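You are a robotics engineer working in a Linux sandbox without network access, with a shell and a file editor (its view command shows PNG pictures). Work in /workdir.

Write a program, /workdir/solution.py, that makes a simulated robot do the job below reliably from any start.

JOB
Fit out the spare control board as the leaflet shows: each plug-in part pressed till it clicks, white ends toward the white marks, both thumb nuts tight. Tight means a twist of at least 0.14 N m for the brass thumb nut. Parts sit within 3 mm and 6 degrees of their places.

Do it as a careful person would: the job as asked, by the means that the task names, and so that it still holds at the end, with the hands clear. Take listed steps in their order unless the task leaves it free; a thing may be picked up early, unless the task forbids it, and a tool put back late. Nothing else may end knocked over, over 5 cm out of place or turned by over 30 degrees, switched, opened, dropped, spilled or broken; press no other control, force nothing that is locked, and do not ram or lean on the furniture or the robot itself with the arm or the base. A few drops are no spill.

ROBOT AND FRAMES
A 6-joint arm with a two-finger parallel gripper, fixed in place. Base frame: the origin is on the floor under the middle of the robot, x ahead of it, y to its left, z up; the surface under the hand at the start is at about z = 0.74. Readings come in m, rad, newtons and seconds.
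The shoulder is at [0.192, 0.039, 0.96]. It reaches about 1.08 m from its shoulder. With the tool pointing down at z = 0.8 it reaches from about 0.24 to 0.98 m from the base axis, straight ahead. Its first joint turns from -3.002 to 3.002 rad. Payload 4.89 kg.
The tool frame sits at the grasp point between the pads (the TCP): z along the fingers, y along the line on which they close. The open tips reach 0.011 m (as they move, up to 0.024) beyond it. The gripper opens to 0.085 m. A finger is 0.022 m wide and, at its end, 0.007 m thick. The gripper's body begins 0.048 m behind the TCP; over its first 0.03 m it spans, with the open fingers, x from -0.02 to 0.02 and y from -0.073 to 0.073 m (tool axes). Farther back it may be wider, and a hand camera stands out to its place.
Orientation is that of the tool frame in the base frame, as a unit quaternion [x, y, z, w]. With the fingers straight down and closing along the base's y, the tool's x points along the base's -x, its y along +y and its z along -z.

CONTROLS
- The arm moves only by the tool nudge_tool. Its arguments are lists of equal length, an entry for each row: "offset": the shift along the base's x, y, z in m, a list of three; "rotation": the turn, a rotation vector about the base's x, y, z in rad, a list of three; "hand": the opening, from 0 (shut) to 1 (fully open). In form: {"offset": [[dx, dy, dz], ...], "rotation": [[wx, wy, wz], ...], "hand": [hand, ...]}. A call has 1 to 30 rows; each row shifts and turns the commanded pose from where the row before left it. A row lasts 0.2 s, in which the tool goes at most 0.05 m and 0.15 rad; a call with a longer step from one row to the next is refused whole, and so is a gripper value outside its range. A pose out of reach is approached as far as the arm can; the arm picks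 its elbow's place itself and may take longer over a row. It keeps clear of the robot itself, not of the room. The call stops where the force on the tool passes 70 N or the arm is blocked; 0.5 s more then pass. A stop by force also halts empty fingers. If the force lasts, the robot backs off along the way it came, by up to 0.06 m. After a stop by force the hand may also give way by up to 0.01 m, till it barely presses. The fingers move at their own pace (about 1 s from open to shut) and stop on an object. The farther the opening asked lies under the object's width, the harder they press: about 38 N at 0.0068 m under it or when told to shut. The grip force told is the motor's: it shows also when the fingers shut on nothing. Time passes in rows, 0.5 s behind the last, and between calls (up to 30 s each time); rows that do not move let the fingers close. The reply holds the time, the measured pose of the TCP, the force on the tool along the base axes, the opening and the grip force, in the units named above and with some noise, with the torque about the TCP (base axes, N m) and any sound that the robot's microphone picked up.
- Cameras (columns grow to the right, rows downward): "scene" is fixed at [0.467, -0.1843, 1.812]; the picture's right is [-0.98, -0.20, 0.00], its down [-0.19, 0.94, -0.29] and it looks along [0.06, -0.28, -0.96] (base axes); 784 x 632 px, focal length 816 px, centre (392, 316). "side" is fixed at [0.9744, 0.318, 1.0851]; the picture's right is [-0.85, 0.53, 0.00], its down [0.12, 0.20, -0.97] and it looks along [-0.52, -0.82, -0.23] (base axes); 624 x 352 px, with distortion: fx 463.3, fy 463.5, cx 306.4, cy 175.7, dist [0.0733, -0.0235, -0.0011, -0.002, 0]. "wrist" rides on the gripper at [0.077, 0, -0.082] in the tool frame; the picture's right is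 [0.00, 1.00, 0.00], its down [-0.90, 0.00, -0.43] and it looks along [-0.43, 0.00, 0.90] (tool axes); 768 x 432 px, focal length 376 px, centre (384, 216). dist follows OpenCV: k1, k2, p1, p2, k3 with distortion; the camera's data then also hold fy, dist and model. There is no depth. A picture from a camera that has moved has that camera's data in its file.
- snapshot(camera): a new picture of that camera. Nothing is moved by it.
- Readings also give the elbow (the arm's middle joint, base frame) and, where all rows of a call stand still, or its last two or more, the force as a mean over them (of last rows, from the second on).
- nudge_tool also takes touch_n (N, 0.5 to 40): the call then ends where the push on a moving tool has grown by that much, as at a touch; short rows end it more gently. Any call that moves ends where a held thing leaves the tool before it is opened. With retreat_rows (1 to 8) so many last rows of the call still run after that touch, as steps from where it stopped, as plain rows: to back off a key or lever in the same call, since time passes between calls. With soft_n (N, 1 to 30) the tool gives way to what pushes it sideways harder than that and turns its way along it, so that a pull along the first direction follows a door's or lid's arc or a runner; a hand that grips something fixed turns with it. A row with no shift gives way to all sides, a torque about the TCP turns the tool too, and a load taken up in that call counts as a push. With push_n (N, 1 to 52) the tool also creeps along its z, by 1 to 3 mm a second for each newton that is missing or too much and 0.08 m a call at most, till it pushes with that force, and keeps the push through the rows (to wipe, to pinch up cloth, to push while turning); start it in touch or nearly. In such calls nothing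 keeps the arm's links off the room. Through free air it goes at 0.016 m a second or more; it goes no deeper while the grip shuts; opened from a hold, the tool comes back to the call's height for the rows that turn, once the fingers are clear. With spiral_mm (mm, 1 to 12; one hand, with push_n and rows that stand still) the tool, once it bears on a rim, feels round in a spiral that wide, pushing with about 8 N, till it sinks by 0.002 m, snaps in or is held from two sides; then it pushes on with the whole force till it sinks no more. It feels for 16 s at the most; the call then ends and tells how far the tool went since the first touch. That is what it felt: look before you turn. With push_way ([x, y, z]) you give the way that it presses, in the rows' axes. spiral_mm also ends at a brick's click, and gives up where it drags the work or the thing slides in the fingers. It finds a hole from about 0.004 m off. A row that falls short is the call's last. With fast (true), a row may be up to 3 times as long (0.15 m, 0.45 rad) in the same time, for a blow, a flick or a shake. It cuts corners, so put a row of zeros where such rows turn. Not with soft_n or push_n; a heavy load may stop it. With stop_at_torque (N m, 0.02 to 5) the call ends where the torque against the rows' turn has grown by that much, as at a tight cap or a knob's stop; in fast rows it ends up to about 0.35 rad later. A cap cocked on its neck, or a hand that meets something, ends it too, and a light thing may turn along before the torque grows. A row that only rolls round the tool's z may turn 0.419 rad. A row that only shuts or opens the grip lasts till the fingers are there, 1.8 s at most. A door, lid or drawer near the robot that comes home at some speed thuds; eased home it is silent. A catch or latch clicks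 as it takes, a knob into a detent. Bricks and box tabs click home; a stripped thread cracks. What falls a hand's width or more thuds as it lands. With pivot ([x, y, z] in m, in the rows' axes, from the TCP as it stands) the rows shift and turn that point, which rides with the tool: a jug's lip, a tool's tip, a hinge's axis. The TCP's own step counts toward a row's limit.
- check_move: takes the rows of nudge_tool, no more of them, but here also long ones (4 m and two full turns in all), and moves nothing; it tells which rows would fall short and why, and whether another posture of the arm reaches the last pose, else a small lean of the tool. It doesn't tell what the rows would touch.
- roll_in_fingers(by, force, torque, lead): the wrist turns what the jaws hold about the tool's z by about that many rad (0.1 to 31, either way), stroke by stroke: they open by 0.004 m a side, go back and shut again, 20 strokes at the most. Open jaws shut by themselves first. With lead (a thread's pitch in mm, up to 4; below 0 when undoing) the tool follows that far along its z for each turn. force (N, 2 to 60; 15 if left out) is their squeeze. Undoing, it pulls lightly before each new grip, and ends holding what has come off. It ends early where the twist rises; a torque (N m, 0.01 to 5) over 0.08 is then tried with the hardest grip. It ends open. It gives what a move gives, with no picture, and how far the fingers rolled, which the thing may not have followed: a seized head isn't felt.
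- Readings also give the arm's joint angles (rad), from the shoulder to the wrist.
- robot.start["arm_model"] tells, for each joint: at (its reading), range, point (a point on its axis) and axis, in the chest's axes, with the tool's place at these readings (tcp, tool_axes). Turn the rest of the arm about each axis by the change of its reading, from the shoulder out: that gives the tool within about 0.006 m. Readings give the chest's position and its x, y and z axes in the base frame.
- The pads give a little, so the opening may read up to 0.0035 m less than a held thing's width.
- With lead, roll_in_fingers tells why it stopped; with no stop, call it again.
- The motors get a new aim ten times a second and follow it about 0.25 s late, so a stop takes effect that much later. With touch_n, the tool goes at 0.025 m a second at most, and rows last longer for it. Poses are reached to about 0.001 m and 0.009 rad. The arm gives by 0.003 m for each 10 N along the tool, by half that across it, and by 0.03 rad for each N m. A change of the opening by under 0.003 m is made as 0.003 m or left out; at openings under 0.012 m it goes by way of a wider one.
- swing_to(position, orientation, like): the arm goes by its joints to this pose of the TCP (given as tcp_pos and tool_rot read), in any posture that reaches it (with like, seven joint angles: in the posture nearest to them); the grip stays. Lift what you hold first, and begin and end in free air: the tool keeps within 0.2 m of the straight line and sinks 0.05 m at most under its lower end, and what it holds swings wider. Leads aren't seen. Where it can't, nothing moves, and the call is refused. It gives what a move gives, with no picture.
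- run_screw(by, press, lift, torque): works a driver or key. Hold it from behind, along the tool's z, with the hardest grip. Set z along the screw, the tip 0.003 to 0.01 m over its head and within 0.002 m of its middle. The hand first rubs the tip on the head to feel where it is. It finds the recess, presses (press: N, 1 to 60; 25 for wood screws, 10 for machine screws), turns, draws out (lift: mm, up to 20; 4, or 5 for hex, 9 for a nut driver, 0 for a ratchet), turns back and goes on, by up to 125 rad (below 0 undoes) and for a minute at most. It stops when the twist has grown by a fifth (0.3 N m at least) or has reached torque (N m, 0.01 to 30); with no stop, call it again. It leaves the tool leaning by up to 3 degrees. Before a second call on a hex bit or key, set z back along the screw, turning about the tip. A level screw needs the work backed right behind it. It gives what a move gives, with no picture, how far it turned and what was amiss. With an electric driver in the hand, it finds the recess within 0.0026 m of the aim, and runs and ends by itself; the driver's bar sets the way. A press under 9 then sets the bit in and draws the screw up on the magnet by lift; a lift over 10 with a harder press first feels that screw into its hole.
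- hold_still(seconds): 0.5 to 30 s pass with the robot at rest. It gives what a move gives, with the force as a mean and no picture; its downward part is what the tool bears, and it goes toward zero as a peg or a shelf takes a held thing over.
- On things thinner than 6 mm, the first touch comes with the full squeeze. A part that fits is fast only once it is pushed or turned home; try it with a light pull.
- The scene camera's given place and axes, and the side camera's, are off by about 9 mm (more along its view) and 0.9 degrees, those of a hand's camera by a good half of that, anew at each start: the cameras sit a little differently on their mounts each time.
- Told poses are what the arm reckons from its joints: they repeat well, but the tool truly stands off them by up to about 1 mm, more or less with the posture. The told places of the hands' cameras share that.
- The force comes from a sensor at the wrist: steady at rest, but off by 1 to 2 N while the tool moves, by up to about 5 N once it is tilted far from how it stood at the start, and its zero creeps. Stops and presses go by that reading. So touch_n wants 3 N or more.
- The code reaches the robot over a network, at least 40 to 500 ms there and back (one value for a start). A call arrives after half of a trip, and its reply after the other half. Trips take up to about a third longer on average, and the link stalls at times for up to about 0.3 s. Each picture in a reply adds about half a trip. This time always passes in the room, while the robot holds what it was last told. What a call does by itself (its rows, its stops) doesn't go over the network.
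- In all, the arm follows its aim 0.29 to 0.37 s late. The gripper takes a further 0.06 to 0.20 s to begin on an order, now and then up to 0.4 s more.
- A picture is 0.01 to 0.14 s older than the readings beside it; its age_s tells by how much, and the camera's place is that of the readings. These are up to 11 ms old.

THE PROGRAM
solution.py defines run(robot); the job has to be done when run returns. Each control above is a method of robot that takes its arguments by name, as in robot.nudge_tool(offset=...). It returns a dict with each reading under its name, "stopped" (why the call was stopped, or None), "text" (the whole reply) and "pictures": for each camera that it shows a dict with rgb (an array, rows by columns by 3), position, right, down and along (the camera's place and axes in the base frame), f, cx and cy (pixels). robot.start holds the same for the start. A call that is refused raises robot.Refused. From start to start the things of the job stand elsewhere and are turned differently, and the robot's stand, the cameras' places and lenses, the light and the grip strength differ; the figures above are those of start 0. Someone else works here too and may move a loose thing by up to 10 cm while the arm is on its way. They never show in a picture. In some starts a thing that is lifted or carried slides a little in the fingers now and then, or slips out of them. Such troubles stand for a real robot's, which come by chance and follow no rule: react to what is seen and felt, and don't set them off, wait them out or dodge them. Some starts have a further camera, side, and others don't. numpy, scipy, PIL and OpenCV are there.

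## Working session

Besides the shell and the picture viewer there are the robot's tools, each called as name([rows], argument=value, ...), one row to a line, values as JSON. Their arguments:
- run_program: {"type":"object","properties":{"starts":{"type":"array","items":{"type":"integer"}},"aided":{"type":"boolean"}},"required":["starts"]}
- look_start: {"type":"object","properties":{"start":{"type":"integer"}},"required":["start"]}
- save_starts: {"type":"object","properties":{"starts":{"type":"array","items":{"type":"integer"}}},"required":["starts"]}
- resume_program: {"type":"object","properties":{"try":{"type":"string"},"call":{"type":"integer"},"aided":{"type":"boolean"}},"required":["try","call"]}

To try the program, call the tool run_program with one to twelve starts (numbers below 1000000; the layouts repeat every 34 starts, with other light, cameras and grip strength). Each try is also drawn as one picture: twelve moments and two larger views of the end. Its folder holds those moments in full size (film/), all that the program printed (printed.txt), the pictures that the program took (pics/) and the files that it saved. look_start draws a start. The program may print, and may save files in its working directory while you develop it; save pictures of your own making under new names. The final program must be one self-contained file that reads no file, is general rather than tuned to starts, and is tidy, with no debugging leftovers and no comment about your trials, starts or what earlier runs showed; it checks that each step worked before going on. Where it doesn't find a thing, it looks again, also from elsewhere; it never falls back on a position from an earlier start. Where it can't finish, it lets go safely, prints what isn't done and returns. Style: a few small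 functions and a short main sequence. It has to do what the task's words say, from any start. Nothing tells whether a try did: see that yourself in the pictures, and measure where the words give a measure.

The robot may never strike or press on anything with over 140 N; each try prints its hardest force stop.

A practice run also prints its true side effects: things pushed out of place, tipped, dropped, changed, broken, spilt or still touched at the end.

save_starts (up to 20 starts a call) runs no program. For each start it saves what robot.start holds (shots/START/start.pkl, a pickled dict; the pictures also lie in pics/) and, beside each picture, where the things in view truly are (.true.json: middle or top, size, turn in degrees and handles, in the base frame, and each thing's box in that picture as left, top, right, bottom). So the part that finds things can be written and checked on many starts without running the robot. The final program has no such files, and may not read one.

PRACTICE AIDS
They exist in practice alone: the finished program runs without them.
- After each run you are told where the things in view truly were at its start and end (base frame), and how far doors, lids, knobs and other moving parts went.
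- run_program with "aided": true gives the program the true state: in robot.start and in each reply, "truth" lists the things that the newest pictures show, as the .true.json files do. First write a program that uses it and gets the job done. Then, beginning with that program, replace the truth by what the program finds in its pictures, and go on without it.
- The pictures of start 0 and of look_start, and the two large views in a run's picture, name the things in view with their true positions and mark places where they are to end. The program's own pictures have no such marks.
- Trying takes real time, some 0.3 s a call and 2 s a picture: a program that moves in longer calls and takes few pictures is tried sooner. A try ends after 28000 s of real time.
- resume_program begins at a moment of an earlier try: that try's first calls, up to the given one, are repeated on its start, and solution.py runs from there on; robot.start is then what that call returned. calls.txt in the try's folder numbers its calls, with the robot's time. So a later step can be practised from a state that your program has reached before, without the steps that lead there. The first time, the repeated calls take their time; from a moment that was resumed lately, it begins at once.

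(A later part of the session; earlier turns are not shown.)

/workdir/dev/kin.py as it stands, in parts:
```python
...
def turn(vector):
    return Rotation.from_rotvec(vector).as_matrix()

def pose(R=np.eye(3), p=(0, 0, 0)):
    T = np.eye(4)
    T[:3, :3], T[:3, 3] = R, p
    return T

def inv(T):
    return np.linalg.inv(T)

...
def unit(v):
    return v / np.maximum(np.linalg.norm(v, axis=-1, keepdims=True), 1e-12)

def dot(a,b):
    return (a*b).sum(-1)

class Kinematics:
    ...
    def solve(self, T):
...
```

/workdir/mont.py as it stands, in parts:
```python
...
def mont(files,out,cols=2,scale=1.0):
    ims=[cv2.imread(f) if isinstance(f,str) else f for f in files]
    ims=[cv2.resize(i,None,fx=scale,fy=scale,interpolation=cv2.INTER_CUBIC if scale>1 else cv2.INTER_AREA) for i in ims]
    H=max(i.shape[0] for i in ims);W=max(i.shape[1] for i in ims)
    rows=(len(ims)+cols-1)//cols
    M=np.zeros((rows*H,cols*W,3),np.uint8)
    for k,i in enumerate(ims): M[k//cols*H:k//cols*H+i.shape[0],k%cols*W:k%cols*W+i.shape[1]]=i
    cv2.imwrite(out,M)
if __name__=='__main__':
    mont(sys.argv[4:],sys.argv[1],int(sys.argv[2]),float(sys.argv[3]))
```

View /workdir/tmp/a.png

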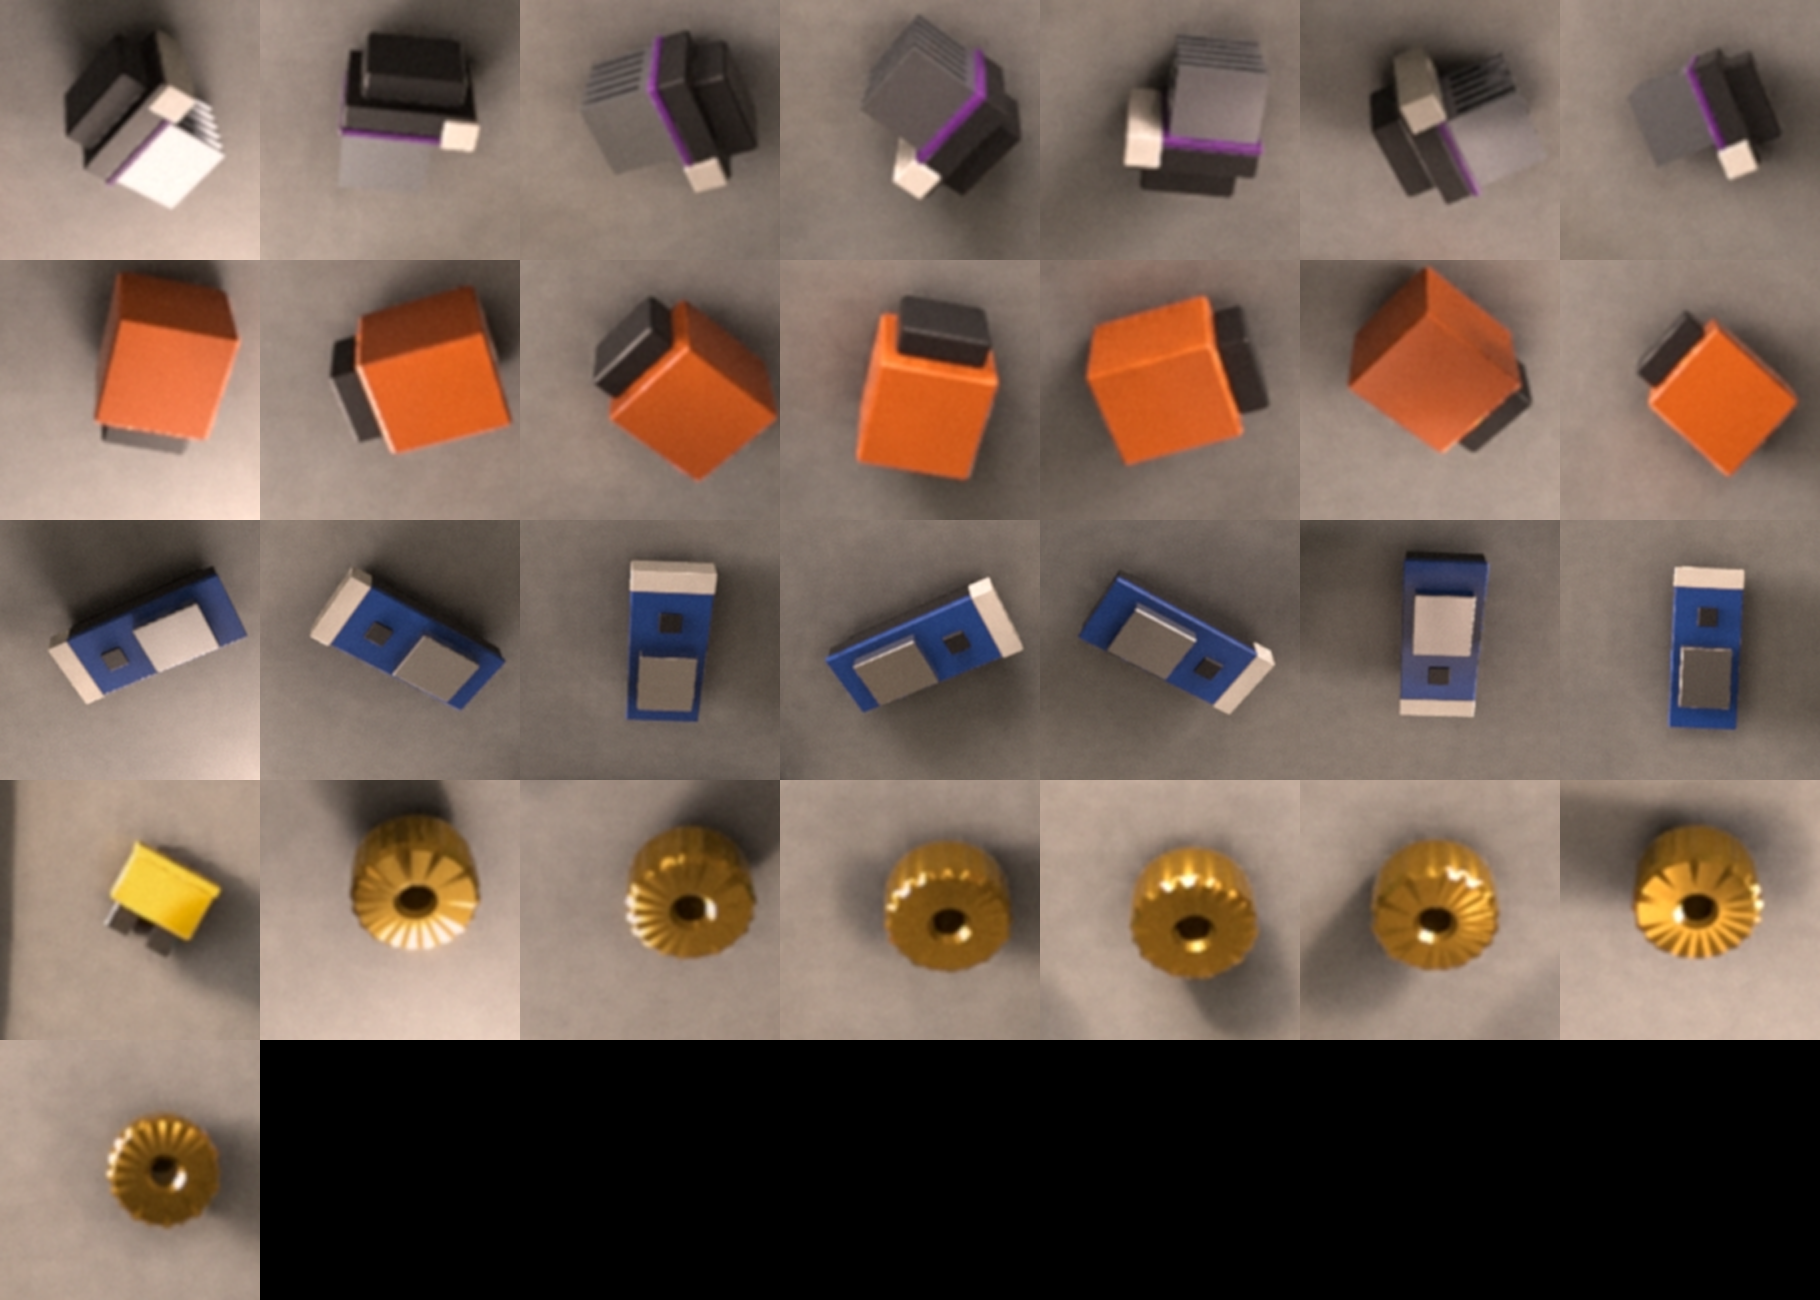

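View /workdir/tmp/b.png

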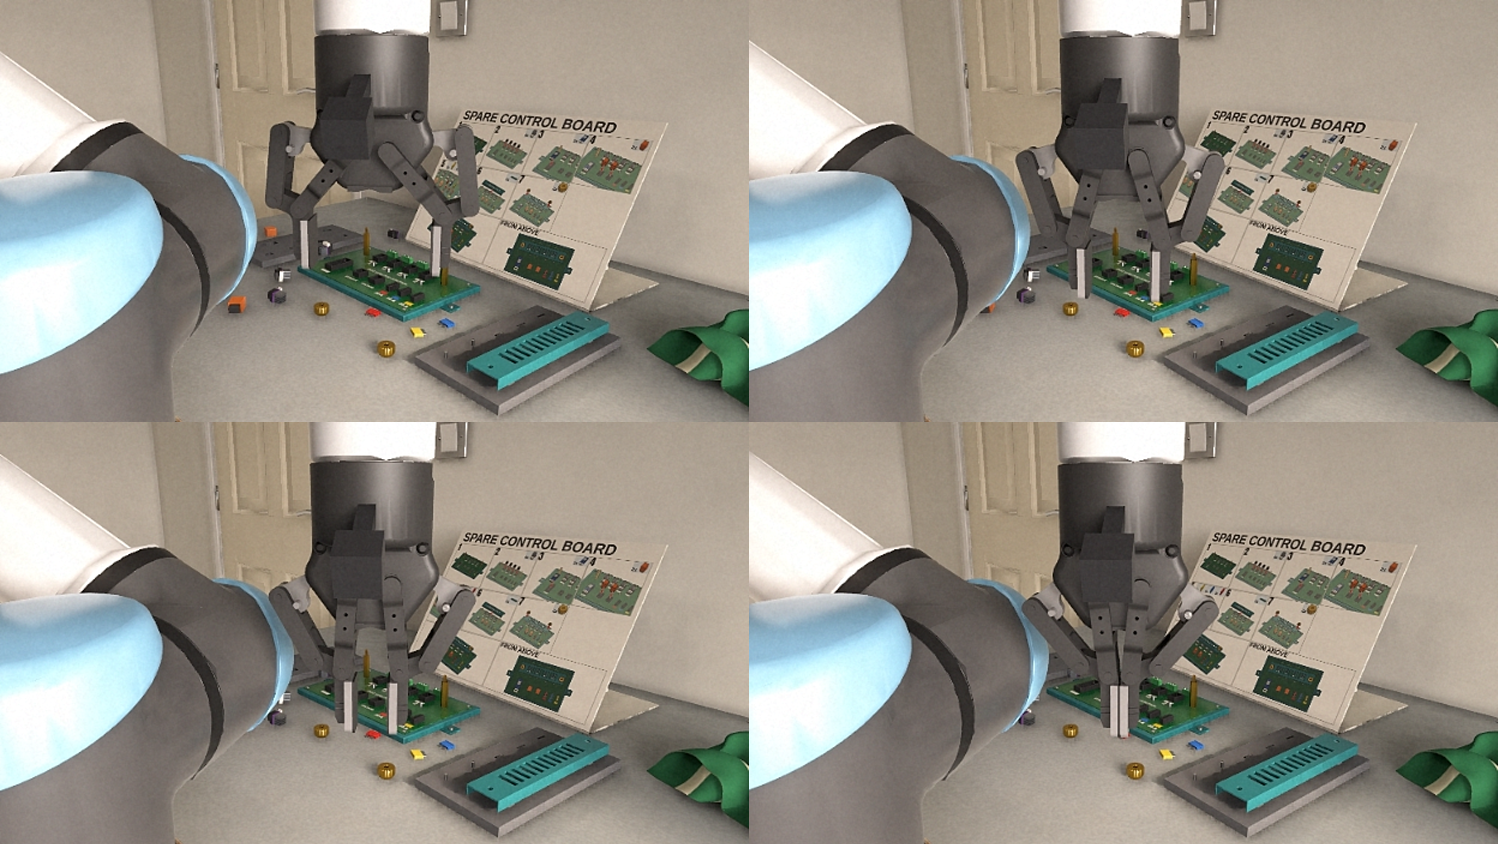

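View /workdir/tmp/c.png

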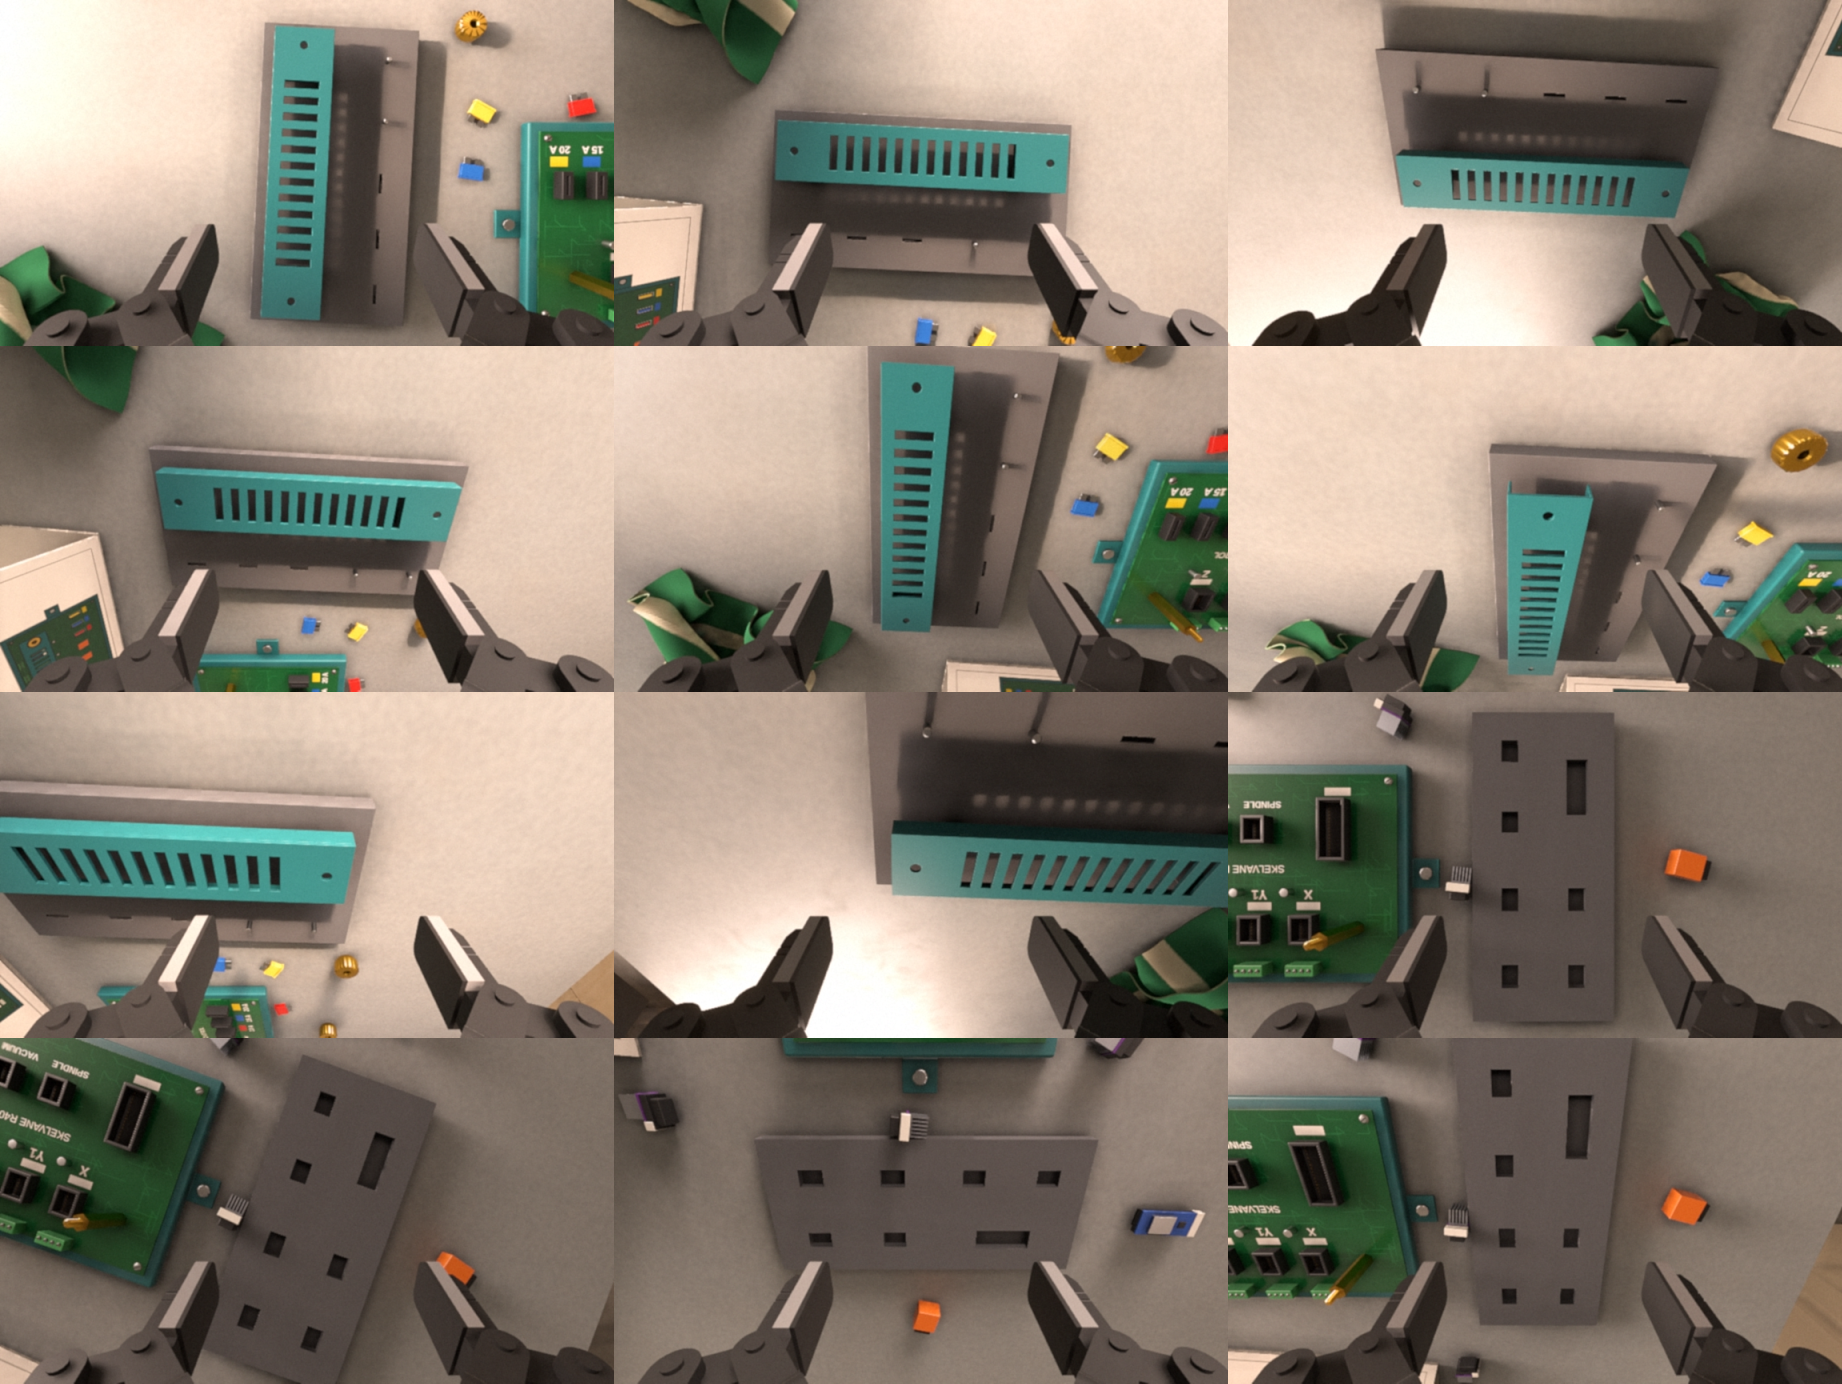

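```bash
cd /workdir/dev; cat > ba.py <<'E'
import pickle,cv2,numpy as np,sys
from kin import *
from scipy.optimize import least_squares
np.set_printoptions(precision=4,suppress=True,linewidth=150)
def told(p):
    R=np.array([p['right'],p['down'],p['along']]).T
    U,_,V=np.linalg.svd(R); return pose(U@V,p['position'])
S=pickle.load(open('/workdir/runs/005_start4/shots.pkl','rb'))
X=np.array([inv(p['T'])@told(p) for p in S]); print(X.mean(0),X.std(0))
print('cmd err',np.array([np.r_[(p['T']-p['cmd'])[:3,3]*1000,np.degrees(Rotation.from_matrix(p['T'][:3,:3]@p['cmd'][:3,:3].T).as_rotvec())] for p in S]).round(2)[:12])
# rectify on PCB plane, match by SIFT
Z=0.752; res=0.0004; O=np.array([0.50,0.17]); N=(600,840)
def H(p,C,z):
    K=np.array([[p['f'],0,p['cx']-.5],[0,p['f'],p['cy']-.5],[0,0,1]])
    Ci=inv(C); return K@np.c_[Ci[:3,0]*res,Ci[:3,1]*res,Ci[:3,:3]@np.r_[O,z]+Ci[:3,3]]
sift=cv2.SIFT_create(contrastThreshold=0.02); F=[]
for p in S:
    h=H(p,told(p),Z); r=cv2.warpPerspective(p['rgb'],h,N,flags=cv2.WARP_INVERSE_MAP|cv2.INTER_CUBIC)
    hsv=cv2.cvtColor(r,cv2.COLOR_RGB2HSV); g=((hsv[...,0]>45)&(hsv[...,0]<80)&(hsv[...,1]>90)).astype(np.uint8)
    g=cv2.erode(cv2.morphologyEx(g,cv2.MORPH_CLOSE,np.ones((13,13))),np.ones((13,13)))
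    k,d=sift.detectAndCompute(r[...,0],g); k=np.array([a.pt for a in k]); F.append((k,d,cv2.perspectiveTransform(k[None],h)[0]))
M=[]
for i in range(len(S)):
    for j in range(i):
        m=[a for a,b in cv2.BFMatcher().knnMatch(F[i][1],F[j][1],k=2) if a.distance<0.75*b.distance and np.linalg.norm(F[i][0][a.queryIdx]-F[j][0][a.trainIdx])<50]
        if len(m)<15: continue
        a=np.array([x.queryIdx for x in m]);b=np.array([x.trainIdx for x in m])
        _,inl=cv2.findHomography(F[i][0][a],F[j][0][b],cv2.RANSAC,0.8); inl=inl[:,0]>0
        M+= [(i,j,*F[i][2][u],*F[j][2][v]) for u,v in zip(a[inl],b[inl])]
M=np.array(M); print(len(M)); M=M[np.random.default_rng(0).permutation(len(M))[:6000]]
I,J=M[:,0].astype(int),M[:,1].astype(int); C0=np.array([told(p) for p in S])
def D(x): return pose(turn(x[3:6]),x[:3])
def resid(x,free,per):
    C=C0@D(x)
    if per: C=np.array([c@D(e) for c,e in zip(C,x[12:].reshape(-1,6))])
    f=375.7+x[7]*1000*free; out=[]
    for k,uv in((I,M[:,2:4]),(J,M[:,4:6])):
        n=(uv-[383.5+x[8]*1000*free,215.5+x[9]*1000*free])/f; n=n*(1+x[10]*free*(n**2).sum(1,keepdims=True))
        ray=np.einsum('nij,nj->ni',C[k,:3,:3],np.c_[n,np.ones(len(n))]); o=C[k,:3,3]
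        out.append(o+ray*((Z+x[6]-o[:,2])/ray[:,2])[:,None])
    r=((out[0]-out[1])[:,:2]*1000).ravel()
    return np.r_[r,x[12:]*np.tile([1,1,1,.3,.3,.3],len(S))*400] if per else r
for free,per in((0,0),(1,0),(1,1),(0,1)):
    x=np.zeros(12+per*6*len(S)); r=least_squares(resid,x,args=(free,per),loss='soft_l1',f_scale=0.2,x_scale=0.001,max_nfev=25)
    print(free,per,r.x[:11]*1000,np.median(np.abs(r.fun)))
    if per: print((r.x[12:].reshape(-1,6)*1000).std(0))
pickle.dump((D(r.x),[c@D(r.x)@D(e) for c,e in zip(C0,r.x[12:].reshape(-1,6))],Z+r.x[6]),open('cal4.pkl','wb'))
E
time python3 ba.py
```

```text
[[-0.0005 -0.9026 -0.4305  0.0757]
 [ 1.     -0.0004 -0.0004  0.0001]
 [ 0.0002 -0.4305  0.9026 -0.0794]
 [ 0.      0.      0.      1.    ]] [[0.0007 0.0004 0.0008 0.0003]
 [0.     0.0009 0.001  0.0003]
 [0.0012 0.0008 0.0004 0.0001]
 [0.     0.     0.     0.    ]]
cmd err [[-0.49  0.4   0.   -0.16 -0.04 -0.2 ]
 [-0.78 -0.7   0.4   0.11 -0.11 -0.23]
 [ 0.2   0.71  0.4   0.09 -0.01 -0.41]
 [ 0.1   0.62  0.7  -0.   -0.16 -0.08]
 [-0.49  0.21  0.1  -0.11  0.03  0.09]
 [ 0.6   1.38  0.6  -0.24  0.08 -0.16]
 [ 0.9   1.69  0.9  -0.25 -0.06 -0.1 ]
 [ 0.31  1.29  0.32 -0.14  0.18 -0.37]
 [ 0.27  0.6   1.   -0.05 -0.18 -0.22]
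 [ 0.37  1.    0.8  -0.02 -0.18 -0.11]
 [ 0.37  0.7   0.4  -0.05 -0.18 -0.22]
 [ 0.27  0.8   0.5  -0.05 -0.18 -0.22]]
5269
0 0 [ -5.5624   0.4556 -14.7883   0.3965   9.5238  -1.0547   0.415    0.       0.       0.       0.    ] 0.1029657543774043
1 0 [ -5.5634   0.3418 -15.1361   1.2449   9.4284  -1.063    0.3929   0.7192  -0.0368  -0.5425  -0.7288] 0.10193607623509848
1 1 [ -5.2852   0.5804 -12.1534   1.4141   8.3961   0.7071   1.1884   2.2056  -0.1569   0.3105  -2.1134] 0.05001947102897808
[0.9998 0.6961 0.9994 1.356  1.3435 1.2556]
0 1 [ -5.223    0.4715 -12.1015   1.3965   8.8088   1.0499   1.3501 -58.2578 -30.8033  33.3445 -18.2212] 0.04954697708708933
[1.1218 0.8886 1.0137 2.6897 1.7115 1.5724]
real	0m17.920s
user	0m28.783s
sys	0m0.506s
```

```bash
cd /workdir/dev; cat > rect.py <<'E'
import pickle,cv2,numpy as np,sys
from kin import *
np.set_printoptions(precision=4,suppress=True,linewidth=150)
def told(p):
    R=np.array([p['right'],p['down'],p['along']]).T
    U,_,V=np.linalg.svd(R); return pose(U@V,p['position'])
D4=pose(turn(np.array([0.3965,9.5238,-1.0547])/1000),np.array([-5.5624,0.4556,-14.7883])/1000)
def rectify(p,C,F,z,x0,x1,y0,y1,s):
    """frame F, mm, x right, y up"""
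    K=np.array([[p['f'],0,p['cx']-.5],[0,p['f'],p['cy']-.5],[0,0,1]])
    Ci=inv(C)@F; h=K@np.c_[Ci[:3,0]/s/1000,-Ci[:3,1]/s/1000,Ci[:3,:3]@np.array([x0,y1,z])/1000+Ci[:3,3]]
    return cv2.warpPerspective(p['rgb'][...,::-1],h,(int((x1-x0)*s),int((y1-y0)*s)),flags=cv2.WARP_INVERSE_MAP|cv2.INTER_CUBIC)
def grid(im,x0,x1,y0,y1,s,g=10):
    im=im.copy(); o=im.copy()
    for x in range(int(np.ceil(x0/g))*g,int(x1)+1,g):
        cv2.line(o,(int((x-x0)*s),0),(int((x-x0)*s),5000),(255,255,255),1); cv2.putText(im,str(x),(int((x-x0)*s)+2,12),0,.38,(0,255,255),1)
    for y in range(int(np.ceil(y0/g))*g,int(y1)+1,g):
        cv2.line(o,(0,int((y1-y)*s)),(5000,int((y1-y)*s)),(255,255,255),1); cv2.putText(im,str(y),(2,int((y1-y)*s)-2),0,.38,(0,255,255),1)
    return cv2.addWeighted(im,.8,o,.2,0)
if __name__=='__main__':
    S=pickle.load(open('/workdir/runs/005_start4/shots.pkl','rb'))
    F=pose(turn([0,0,-np.pi/2]),[0.619,0.338,0.7404])
    B=(-160,160,-95,95,5.5)
    R=np.array([rectify(p,told(p)@D4,F,12,*B) for p in S[:16]]).astype(np.float32); R[R.sum(-1)==0]=np.nan
    cv2.imwrite('../tmp/a.png',grid(np.nan_to_num(np.nanmedian(R,0)*1.3).clip(0,255).astype(np.uint8),*B))
    from PIL import Image
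    sys.path.insert(0,'..'); from mont import mont
    mont([np.clip(S[i]['rgb'][:330,150:620,::-1]*1.6,0,255).astype(np.uint8) for i in (8,11,16,19)],'../tmp/b.png',2,1.9)
E
python3 rect.py
```

```text
(no output)
```

View /workdir/tmp/a.png

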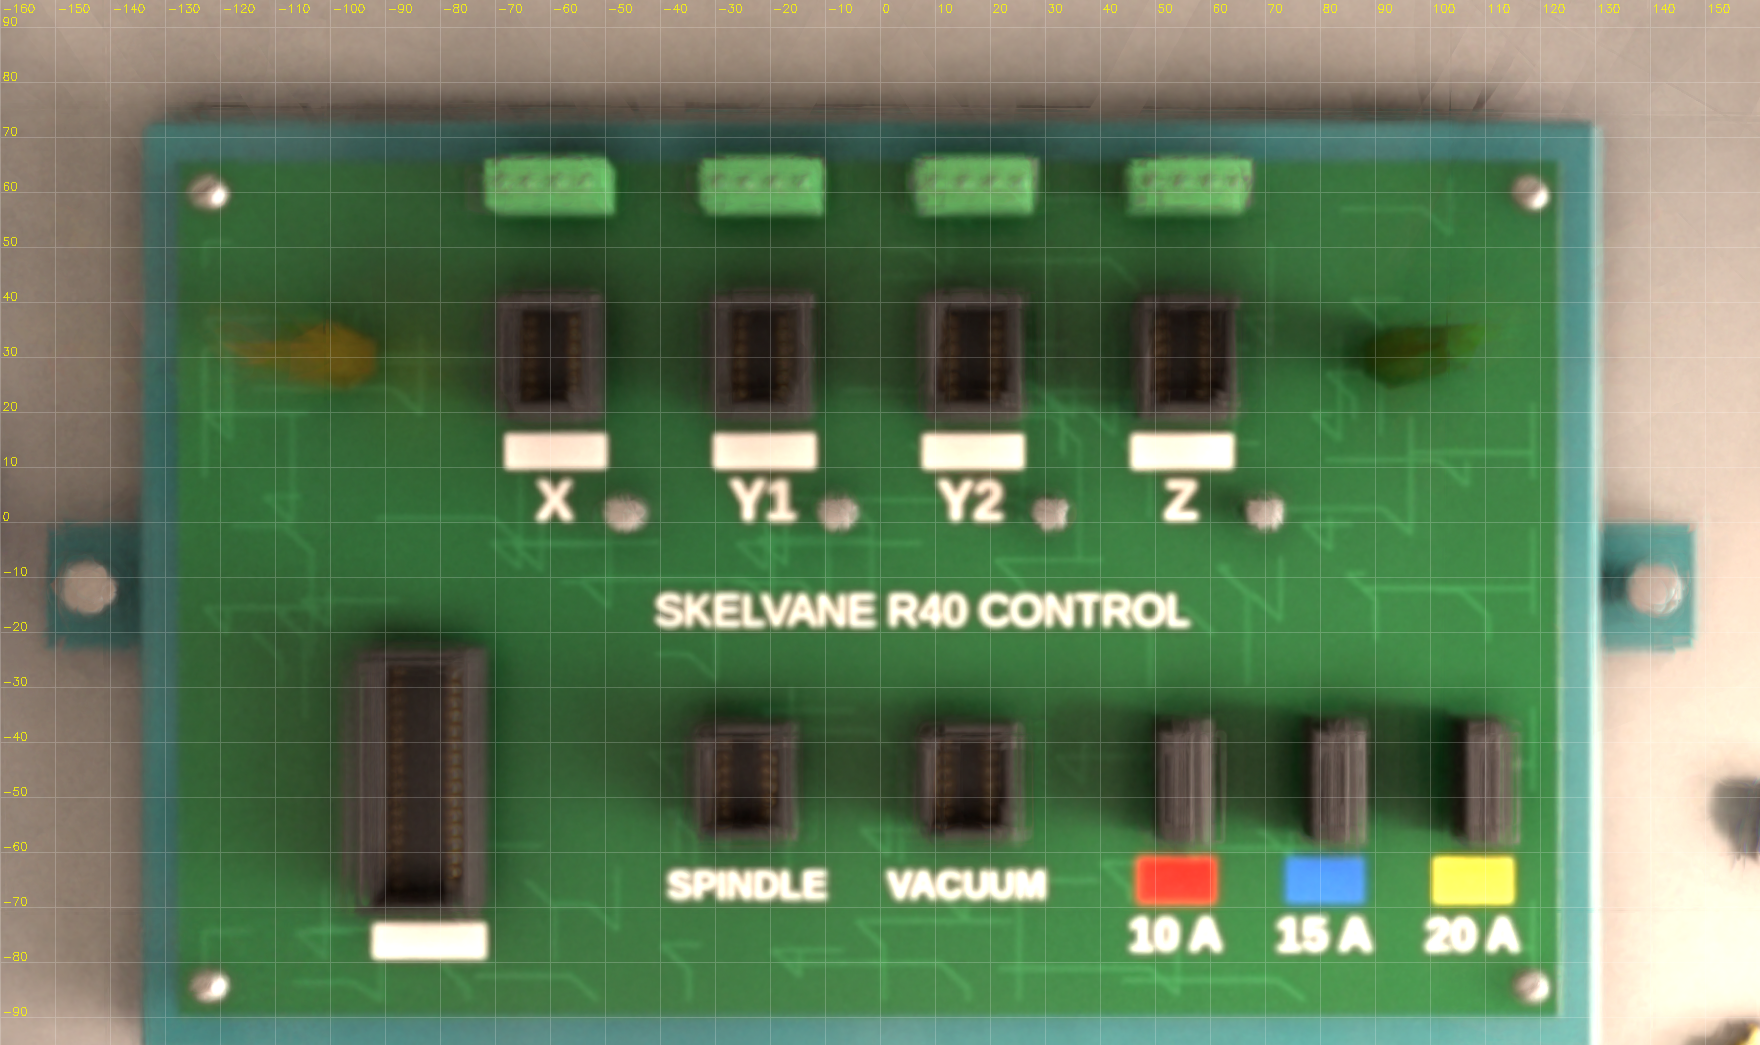

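View /workdir/tmp/b.png

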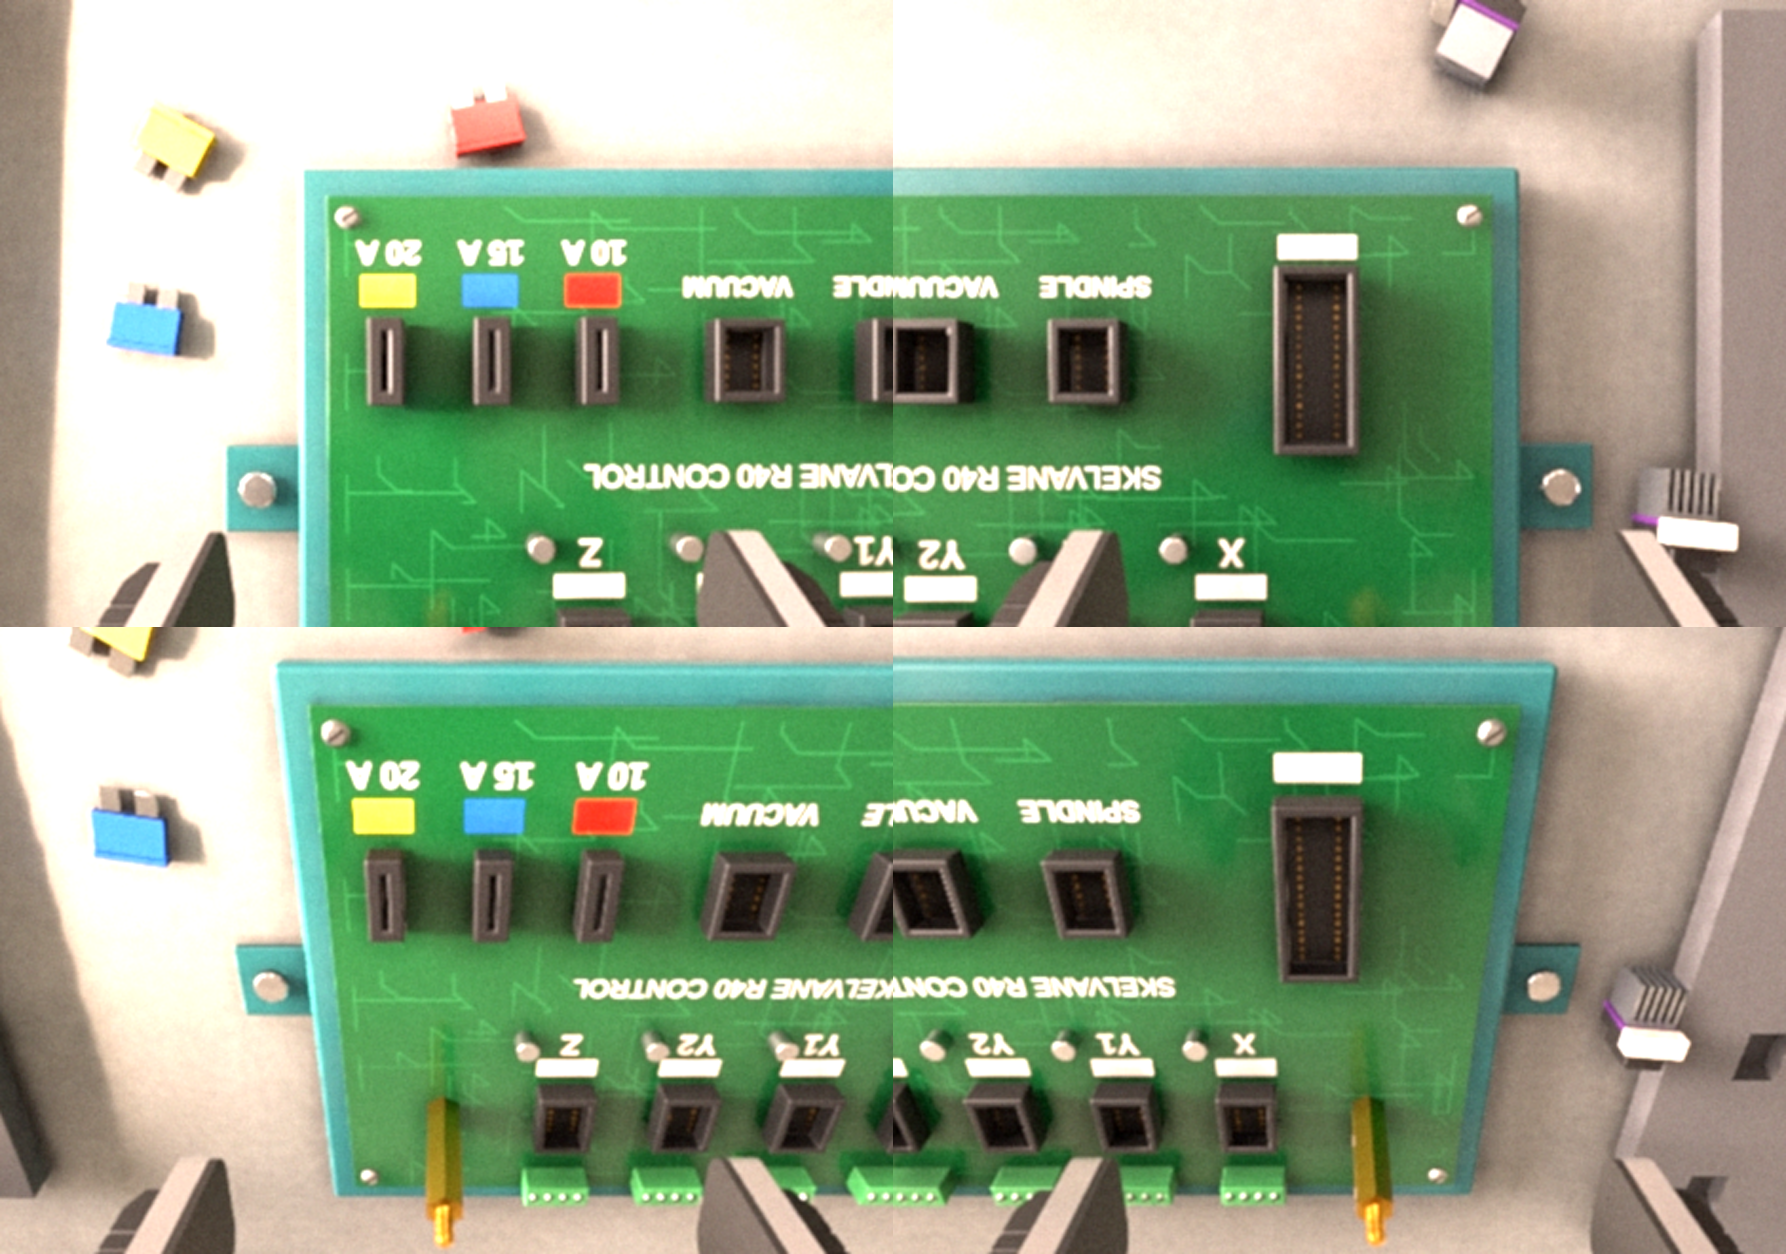

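```bash
cd /workdir/dev; cat > dims.py <<'E'
import pickle,cv2,numpy as np,sys,itertools
from kin import *
from rect import told,D4
sys.path.insert(0,'/workdir'); from mont import mont
def box(cx,cy,sx,sy,z0,z1,mat='k',mode='all'): return (np.array([cx-sx/2,cy-sy/2,z0]),np.array([cx+sx/2,cy+sy/2,z1]),mat,mode)
def samples(B,step):
    out=[]
    for b,(lo,hi,m,mode) in enumerate(B):
        if mode=='none': continue
        for a in range(3):
            L=hi[a]-lo[a]
            if L<1.9: continue
            n=max(1,int((L-1.5)/step)); i,j=[(1,2),(0,2),(0,1)][a]
            for s,t in itertools.product((0,1),(0,1)):
                if mode in('top','hole') and (a==2 or t==0): continue
                for u in (np.arange(n)+.5)/n:
                    fr=np.zeros(3); fr[a]=(0.75+u*(L-1.5))/L; fr[i]=s; fr[j]=t
                    n1=np.eye(3)[i]*(2*s-1); n2=np.eye(3)[j]*(2*t-1)
                    out.append((b,fr,np.eye(3)[a],n1,n2))
    return [np.array(x) for x in zip(*out)]
def pts(B,S):
    lo=np.array([b[0] for b in B])[S[0]]; hi=np.array([b[1] for b in B])[S[0]]; return lo+S[1]*(hi-lo)
def hidden(P,eye,B):
    B=[b for b in B if b[3]!='hole']
    lo=np.array([b[0] for b in B])+.05; hi=np.array([b[1] for b in B])-.05; k=(hi>lo).all(1); lo,hi=lo[k],hi[k]
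    d=1/(unit(eye-P)+1e-9)[:,None]; a=(lo-P[:,None])*d; b=(hi-P[:,None])*d
    t0=np.minimum(a,b).max(-1); t1=np.maximum(a,b).min(-1)
    return ((t1>t0)&(t1>0)).any(1)
def proj(M,P,f=375.7):
    Q=P/1000@M[:3,:3].T+M[:3,3]; return Q[:,:2]/Q[:,2:]*f+[383.5,215.5]
def measure(im,uv,nr,reach):
    s=np.arange(-reach-1,reach+1.01,.5); tg=nr[:,::-1]*[1,-1]; pr=0
    for k in(-1,0,1):
        g=(uv[:,None]+s[:,None]*nr[:,None]+k*tg[:,None]).astype(np.float32); pr=pr+cv2.remap(im,g,None,cv2.INTER_CUBIC)/3
    g=np.linalg.norm(pr[:,2:]-pr[:,:-2],axis=-1); s=s[1:-1]
    pk=(g[:,1:-1]>=g[:,2:])&(g[:,1:-1]>=g[:,:-2])
    i=(g[:,1:-1]*pk*np.exp(-.5*(s[1:-1]/(reach*.6))**2)).argmax(1)+1; r=np.arange(len(i))
    a,b,c=g[r,i-1],g[r,i],g[r,i+1]
    return s[i]+.25*np.clip((a-c)/(a-2*b+c-1e-6),-1,1),b*pk.any(1)
def fingermask(uv): return (uv[:,1]>272)&(np.abs(uv[:,0]-384)>120)
def fit(shots,build,place,P,fixed=(),reaches=(6,4,4,3,3,2,2,2,2),step=2.,mask=fingermask,crop=None,out='../tmp/a.png',show=None,sc=3,cols=4):
    """P dict of params; build(P,shot)->boxes; place(P,shot)->object->camera"""
    keys=[k for k in P if k not in fixed]; P=dict(P); P0=dict(P)
    ims=[cv2.GaussianBlur(p['rgb'].astype(np.float32),(0,0),.6) for p in shots]
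    for reach in reaches:
        Js=[];rs=[];ws=[];dbg=[]
        for p,im in zip(shots,ims):
            B=build(P,p); S=samples(B,step); X=pts(B,S); M=place(P,p); eye=inv(M)[:3,3]*1000
            v=unit(eye-X); uv=proj(M,X)
            ok=((dot(v,S[3])>0.05)|(dot(v,S[4])>0.05))&~hidden(X,eye,B)&(uv>5).all(1)&(uv<[762,426]).all(1)&~mask(uv)
            sil=(dot(v,S[3])<0)|(dot(v,S[4])<0)
            S=[s[ok] for s in S]; X=X[ok]; uv=uv[ok]
            if not len(X): dbg.append((uv,uv)); continue
            t=unit(proj(M,X+S[2]*.1)-uv); nr=t[:,::-1]*[1,-1]
            d,g=measure(im,uv,nr,reach)
            J=[]
            for k in keys:
                Q=dict(P); Q[k]+=0.01; J.append(dot(proj(place(Q,p),pts(build(Q,p),S))-uv,nr)/0.01)
            Js.append(np.array(J).T); rs.append(d); ws.append(np.clip((g-2)/12,0,1)); dbg.append((uv,(uv+nr*d[:,None])[g>5]))
        J,r,w=np.vstack(Js),np.concatenate(rs),np.concatenate(ws); dx=np.zeros(len(keys))
        for _ in range(6):
            W=w/(1+((r-J@dx)/(reach*.25))**2); A=J.T@(J*W[:,None])+np.eye(len(keys))*.3
            dx=np.linalg.solve(A,J.T@(W*r)-.05*np.array([P[k]-P0[k] for k in keys]))
        for k,e in zip(keys,dx): P[k]+=e
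    sd=np.sqrt(np.diag(np.linalg.inv(A)))
    print('med',np.median(np.abs(r[w>.5])).round(3),', '.join(f'{k}={P[k]:.2f}'+(f'(±{s:.1f})' if s>.15 else '') for k,s in zip(keys,sd)))
    tiles=[]
    for i in (show or range(len(shots))):
        uv,m=dbg[i]; im=cv2.resize(shots[i]['rgb'][...,::-1],None,fx=sc,fy=sc,interpolation=cv2.INTER_CUBIC)
        for q in uv: cv2.circle(im,tuple(np.round((q+.5)*sc-.5).astype(int)),1,(0,255,0),-1)
        if crop: im=cv2.getRectSubPix(im,(crop*sc,crop*sc),tuple(map(float,uv.mean(0)*sc)))
        tiles.append(im)
    mont(tiles,out,cols); return P
def P6(P,pre): return pose(turn(np.array([P[pre+a] for a in 'abc'])/100),np.array([P[pre+a] for a in 'xyz'])/1000)
def z6(pre): return {pre+a:0. for a in 'xyzabc'}
E
cat > fitboard.py <<'E'
from dims import *
S=pickle.load(open('/workdir/runs/005_start4/shots.pkl','rb'))
F=pose(turn([0,0,-np.pi/2]),[0.619-0.0122,0.338+0.0022,0.7404])
def build(P,p):
    g=lambda s:[P[k] for k in s.split()]
    B=[box(0,0,P['bw'],P['bh'],0,P['bz'],'t'),box(0,0,P['pw'],P['ph'],P['bz'],12,'g','top')]
    for x in(-57,-19,19,57):
        B+=[box(x,*g('dy dw dh'),12,P['dz']),box(x,*g('dy diw dih'),P['dz'],P['dz'],'k','hole'),box(x,*g('my mw mh'),12,12,'w','top'),box(x,*g('ty tw th'),12,P['tz'],'l')]
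    for x in g('r1 r2'): B+=[box(x,*g('ry rw rh'),12,P['rz']),box(x,*g('ry riw rih'),P['rz'],P['rz'],'k','hole')]
    for x in g('f1 f2 f3'): B+=[box(x,*g('fy fw fh'),12,P['fz']),box(x,*g('fy fiw fih'),P['fz'],P['fz'],'k','hole'),box(x,*g('cy cw ch'),12,12,'w','top')]
    B+=[box(*g('px py qw qh'),12,P['pz']),box(*g('px py piw pih'),P['pz'],P['pz'],'k','hole'),box(*g('px ny nw nh'),12,12,'w','top')]
    for s in(-1,1): B+=[box(s*P['ex'],0,*g('ew eh'),0,P['ez'],'t')]
    return B
P=dict(bw=262,bh=168,bz=10,pw=250,ph=156,dy=42,dw=17,dh=21,dz=21,diw=12,dih=16,my=25,mw=18,mh=6,ty=72,tw=20,th=8,tz=20,r1=-22,r2=18,ry=-35,rw=18,rh=20,rz=21,riw=13,rih=15,f1=56,f2=83,f3=110,fy=-35,fw=8,fh=21,fz=21,fiw=2,fih=15,cy=-53,cw=14,ch=8,px=-80,py=-35,qw=21,qh=46,pz=21,piw=16,pih=41,ny=-64,nw=20,nh=6,ex=141,ew=20,eh=24,ez=3,**z6('o'),**z6('C'))
P=fit(S,build,lambda P,p:inv(told(p)@D4@P6(P,'C'))@F@P6(P,'o'),P,step=4,show=[8,19],sc=2,cols=1,reaches=(4,3,3,2,2,2))
pickle.dump((D4@P6(P,'C'),F@P6(P,'o')),open('cal4.pkl','wb')); print(D4@P6(P,'C'),F@P6(P,'o'))
E
time python3 fitboard.py
```

```text
med 0.322 bw=265.01, bh=171.00, bz=9.84, pw=250.83, ph=155.54, dy=41.76, dw=15.48, dh=22.64, dz=20.16, diw=12.36, dih=17.39, my=24.86, mw=18.70, mh=6.57, ty=72.06, tw=20.99, th=8.65, tz=21.50, r1=-21.06, r2=18.94, ry=-35.43, rw=16.50, rh=18.52, rz=20.34, riw=13.60, rih=13.86, f1=56.27, f2=83.30, f3=110.27, fy=-34.09, fw=9.00, fh=21.79, fz=20.91, fiw=1.67, fih=15.06(±1.8), cy=-53.17, cw=14.67, ch=8.63, px=-79.09, py=-35.56, qw=20.03, qh=45.01, pz=20.00, piw=17.18, pih=45.01(±0.2), ny=-64.26, nw=19.68(±0.3), nh=6.59, ex=141.85(±0.8), ew=20.43(±1.6), eh=24.19, ez=1.65(±0.2), ox=-0.04, oy=0.38, oz=-0.12, oa=-0.10, ob=0.20, oc=-0.03, Cx=0.15, Cy=0.13, Cz=0.06, Ca=0.05, Cb=-0.05, Cc=-0.02
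[[ 1.      0.0012  0.009  -0.0054]
 [-0.0012  1.     -0.0009  0.0006]
 [-0.009   0.0009  1.     -0.0147]
 [ 0.      0.      0.      1.    ]] [[-0.0003  1.      0.001   0.6072]
 [-1.     -0.0003 -0.002   0.3402]
 [-0.002  -0.0011  1.      0.7403]
 [ 0.      0.      0.      1.    ]]
real	0m5.265s
user	0m5.894s
sys	0m0.152s
```

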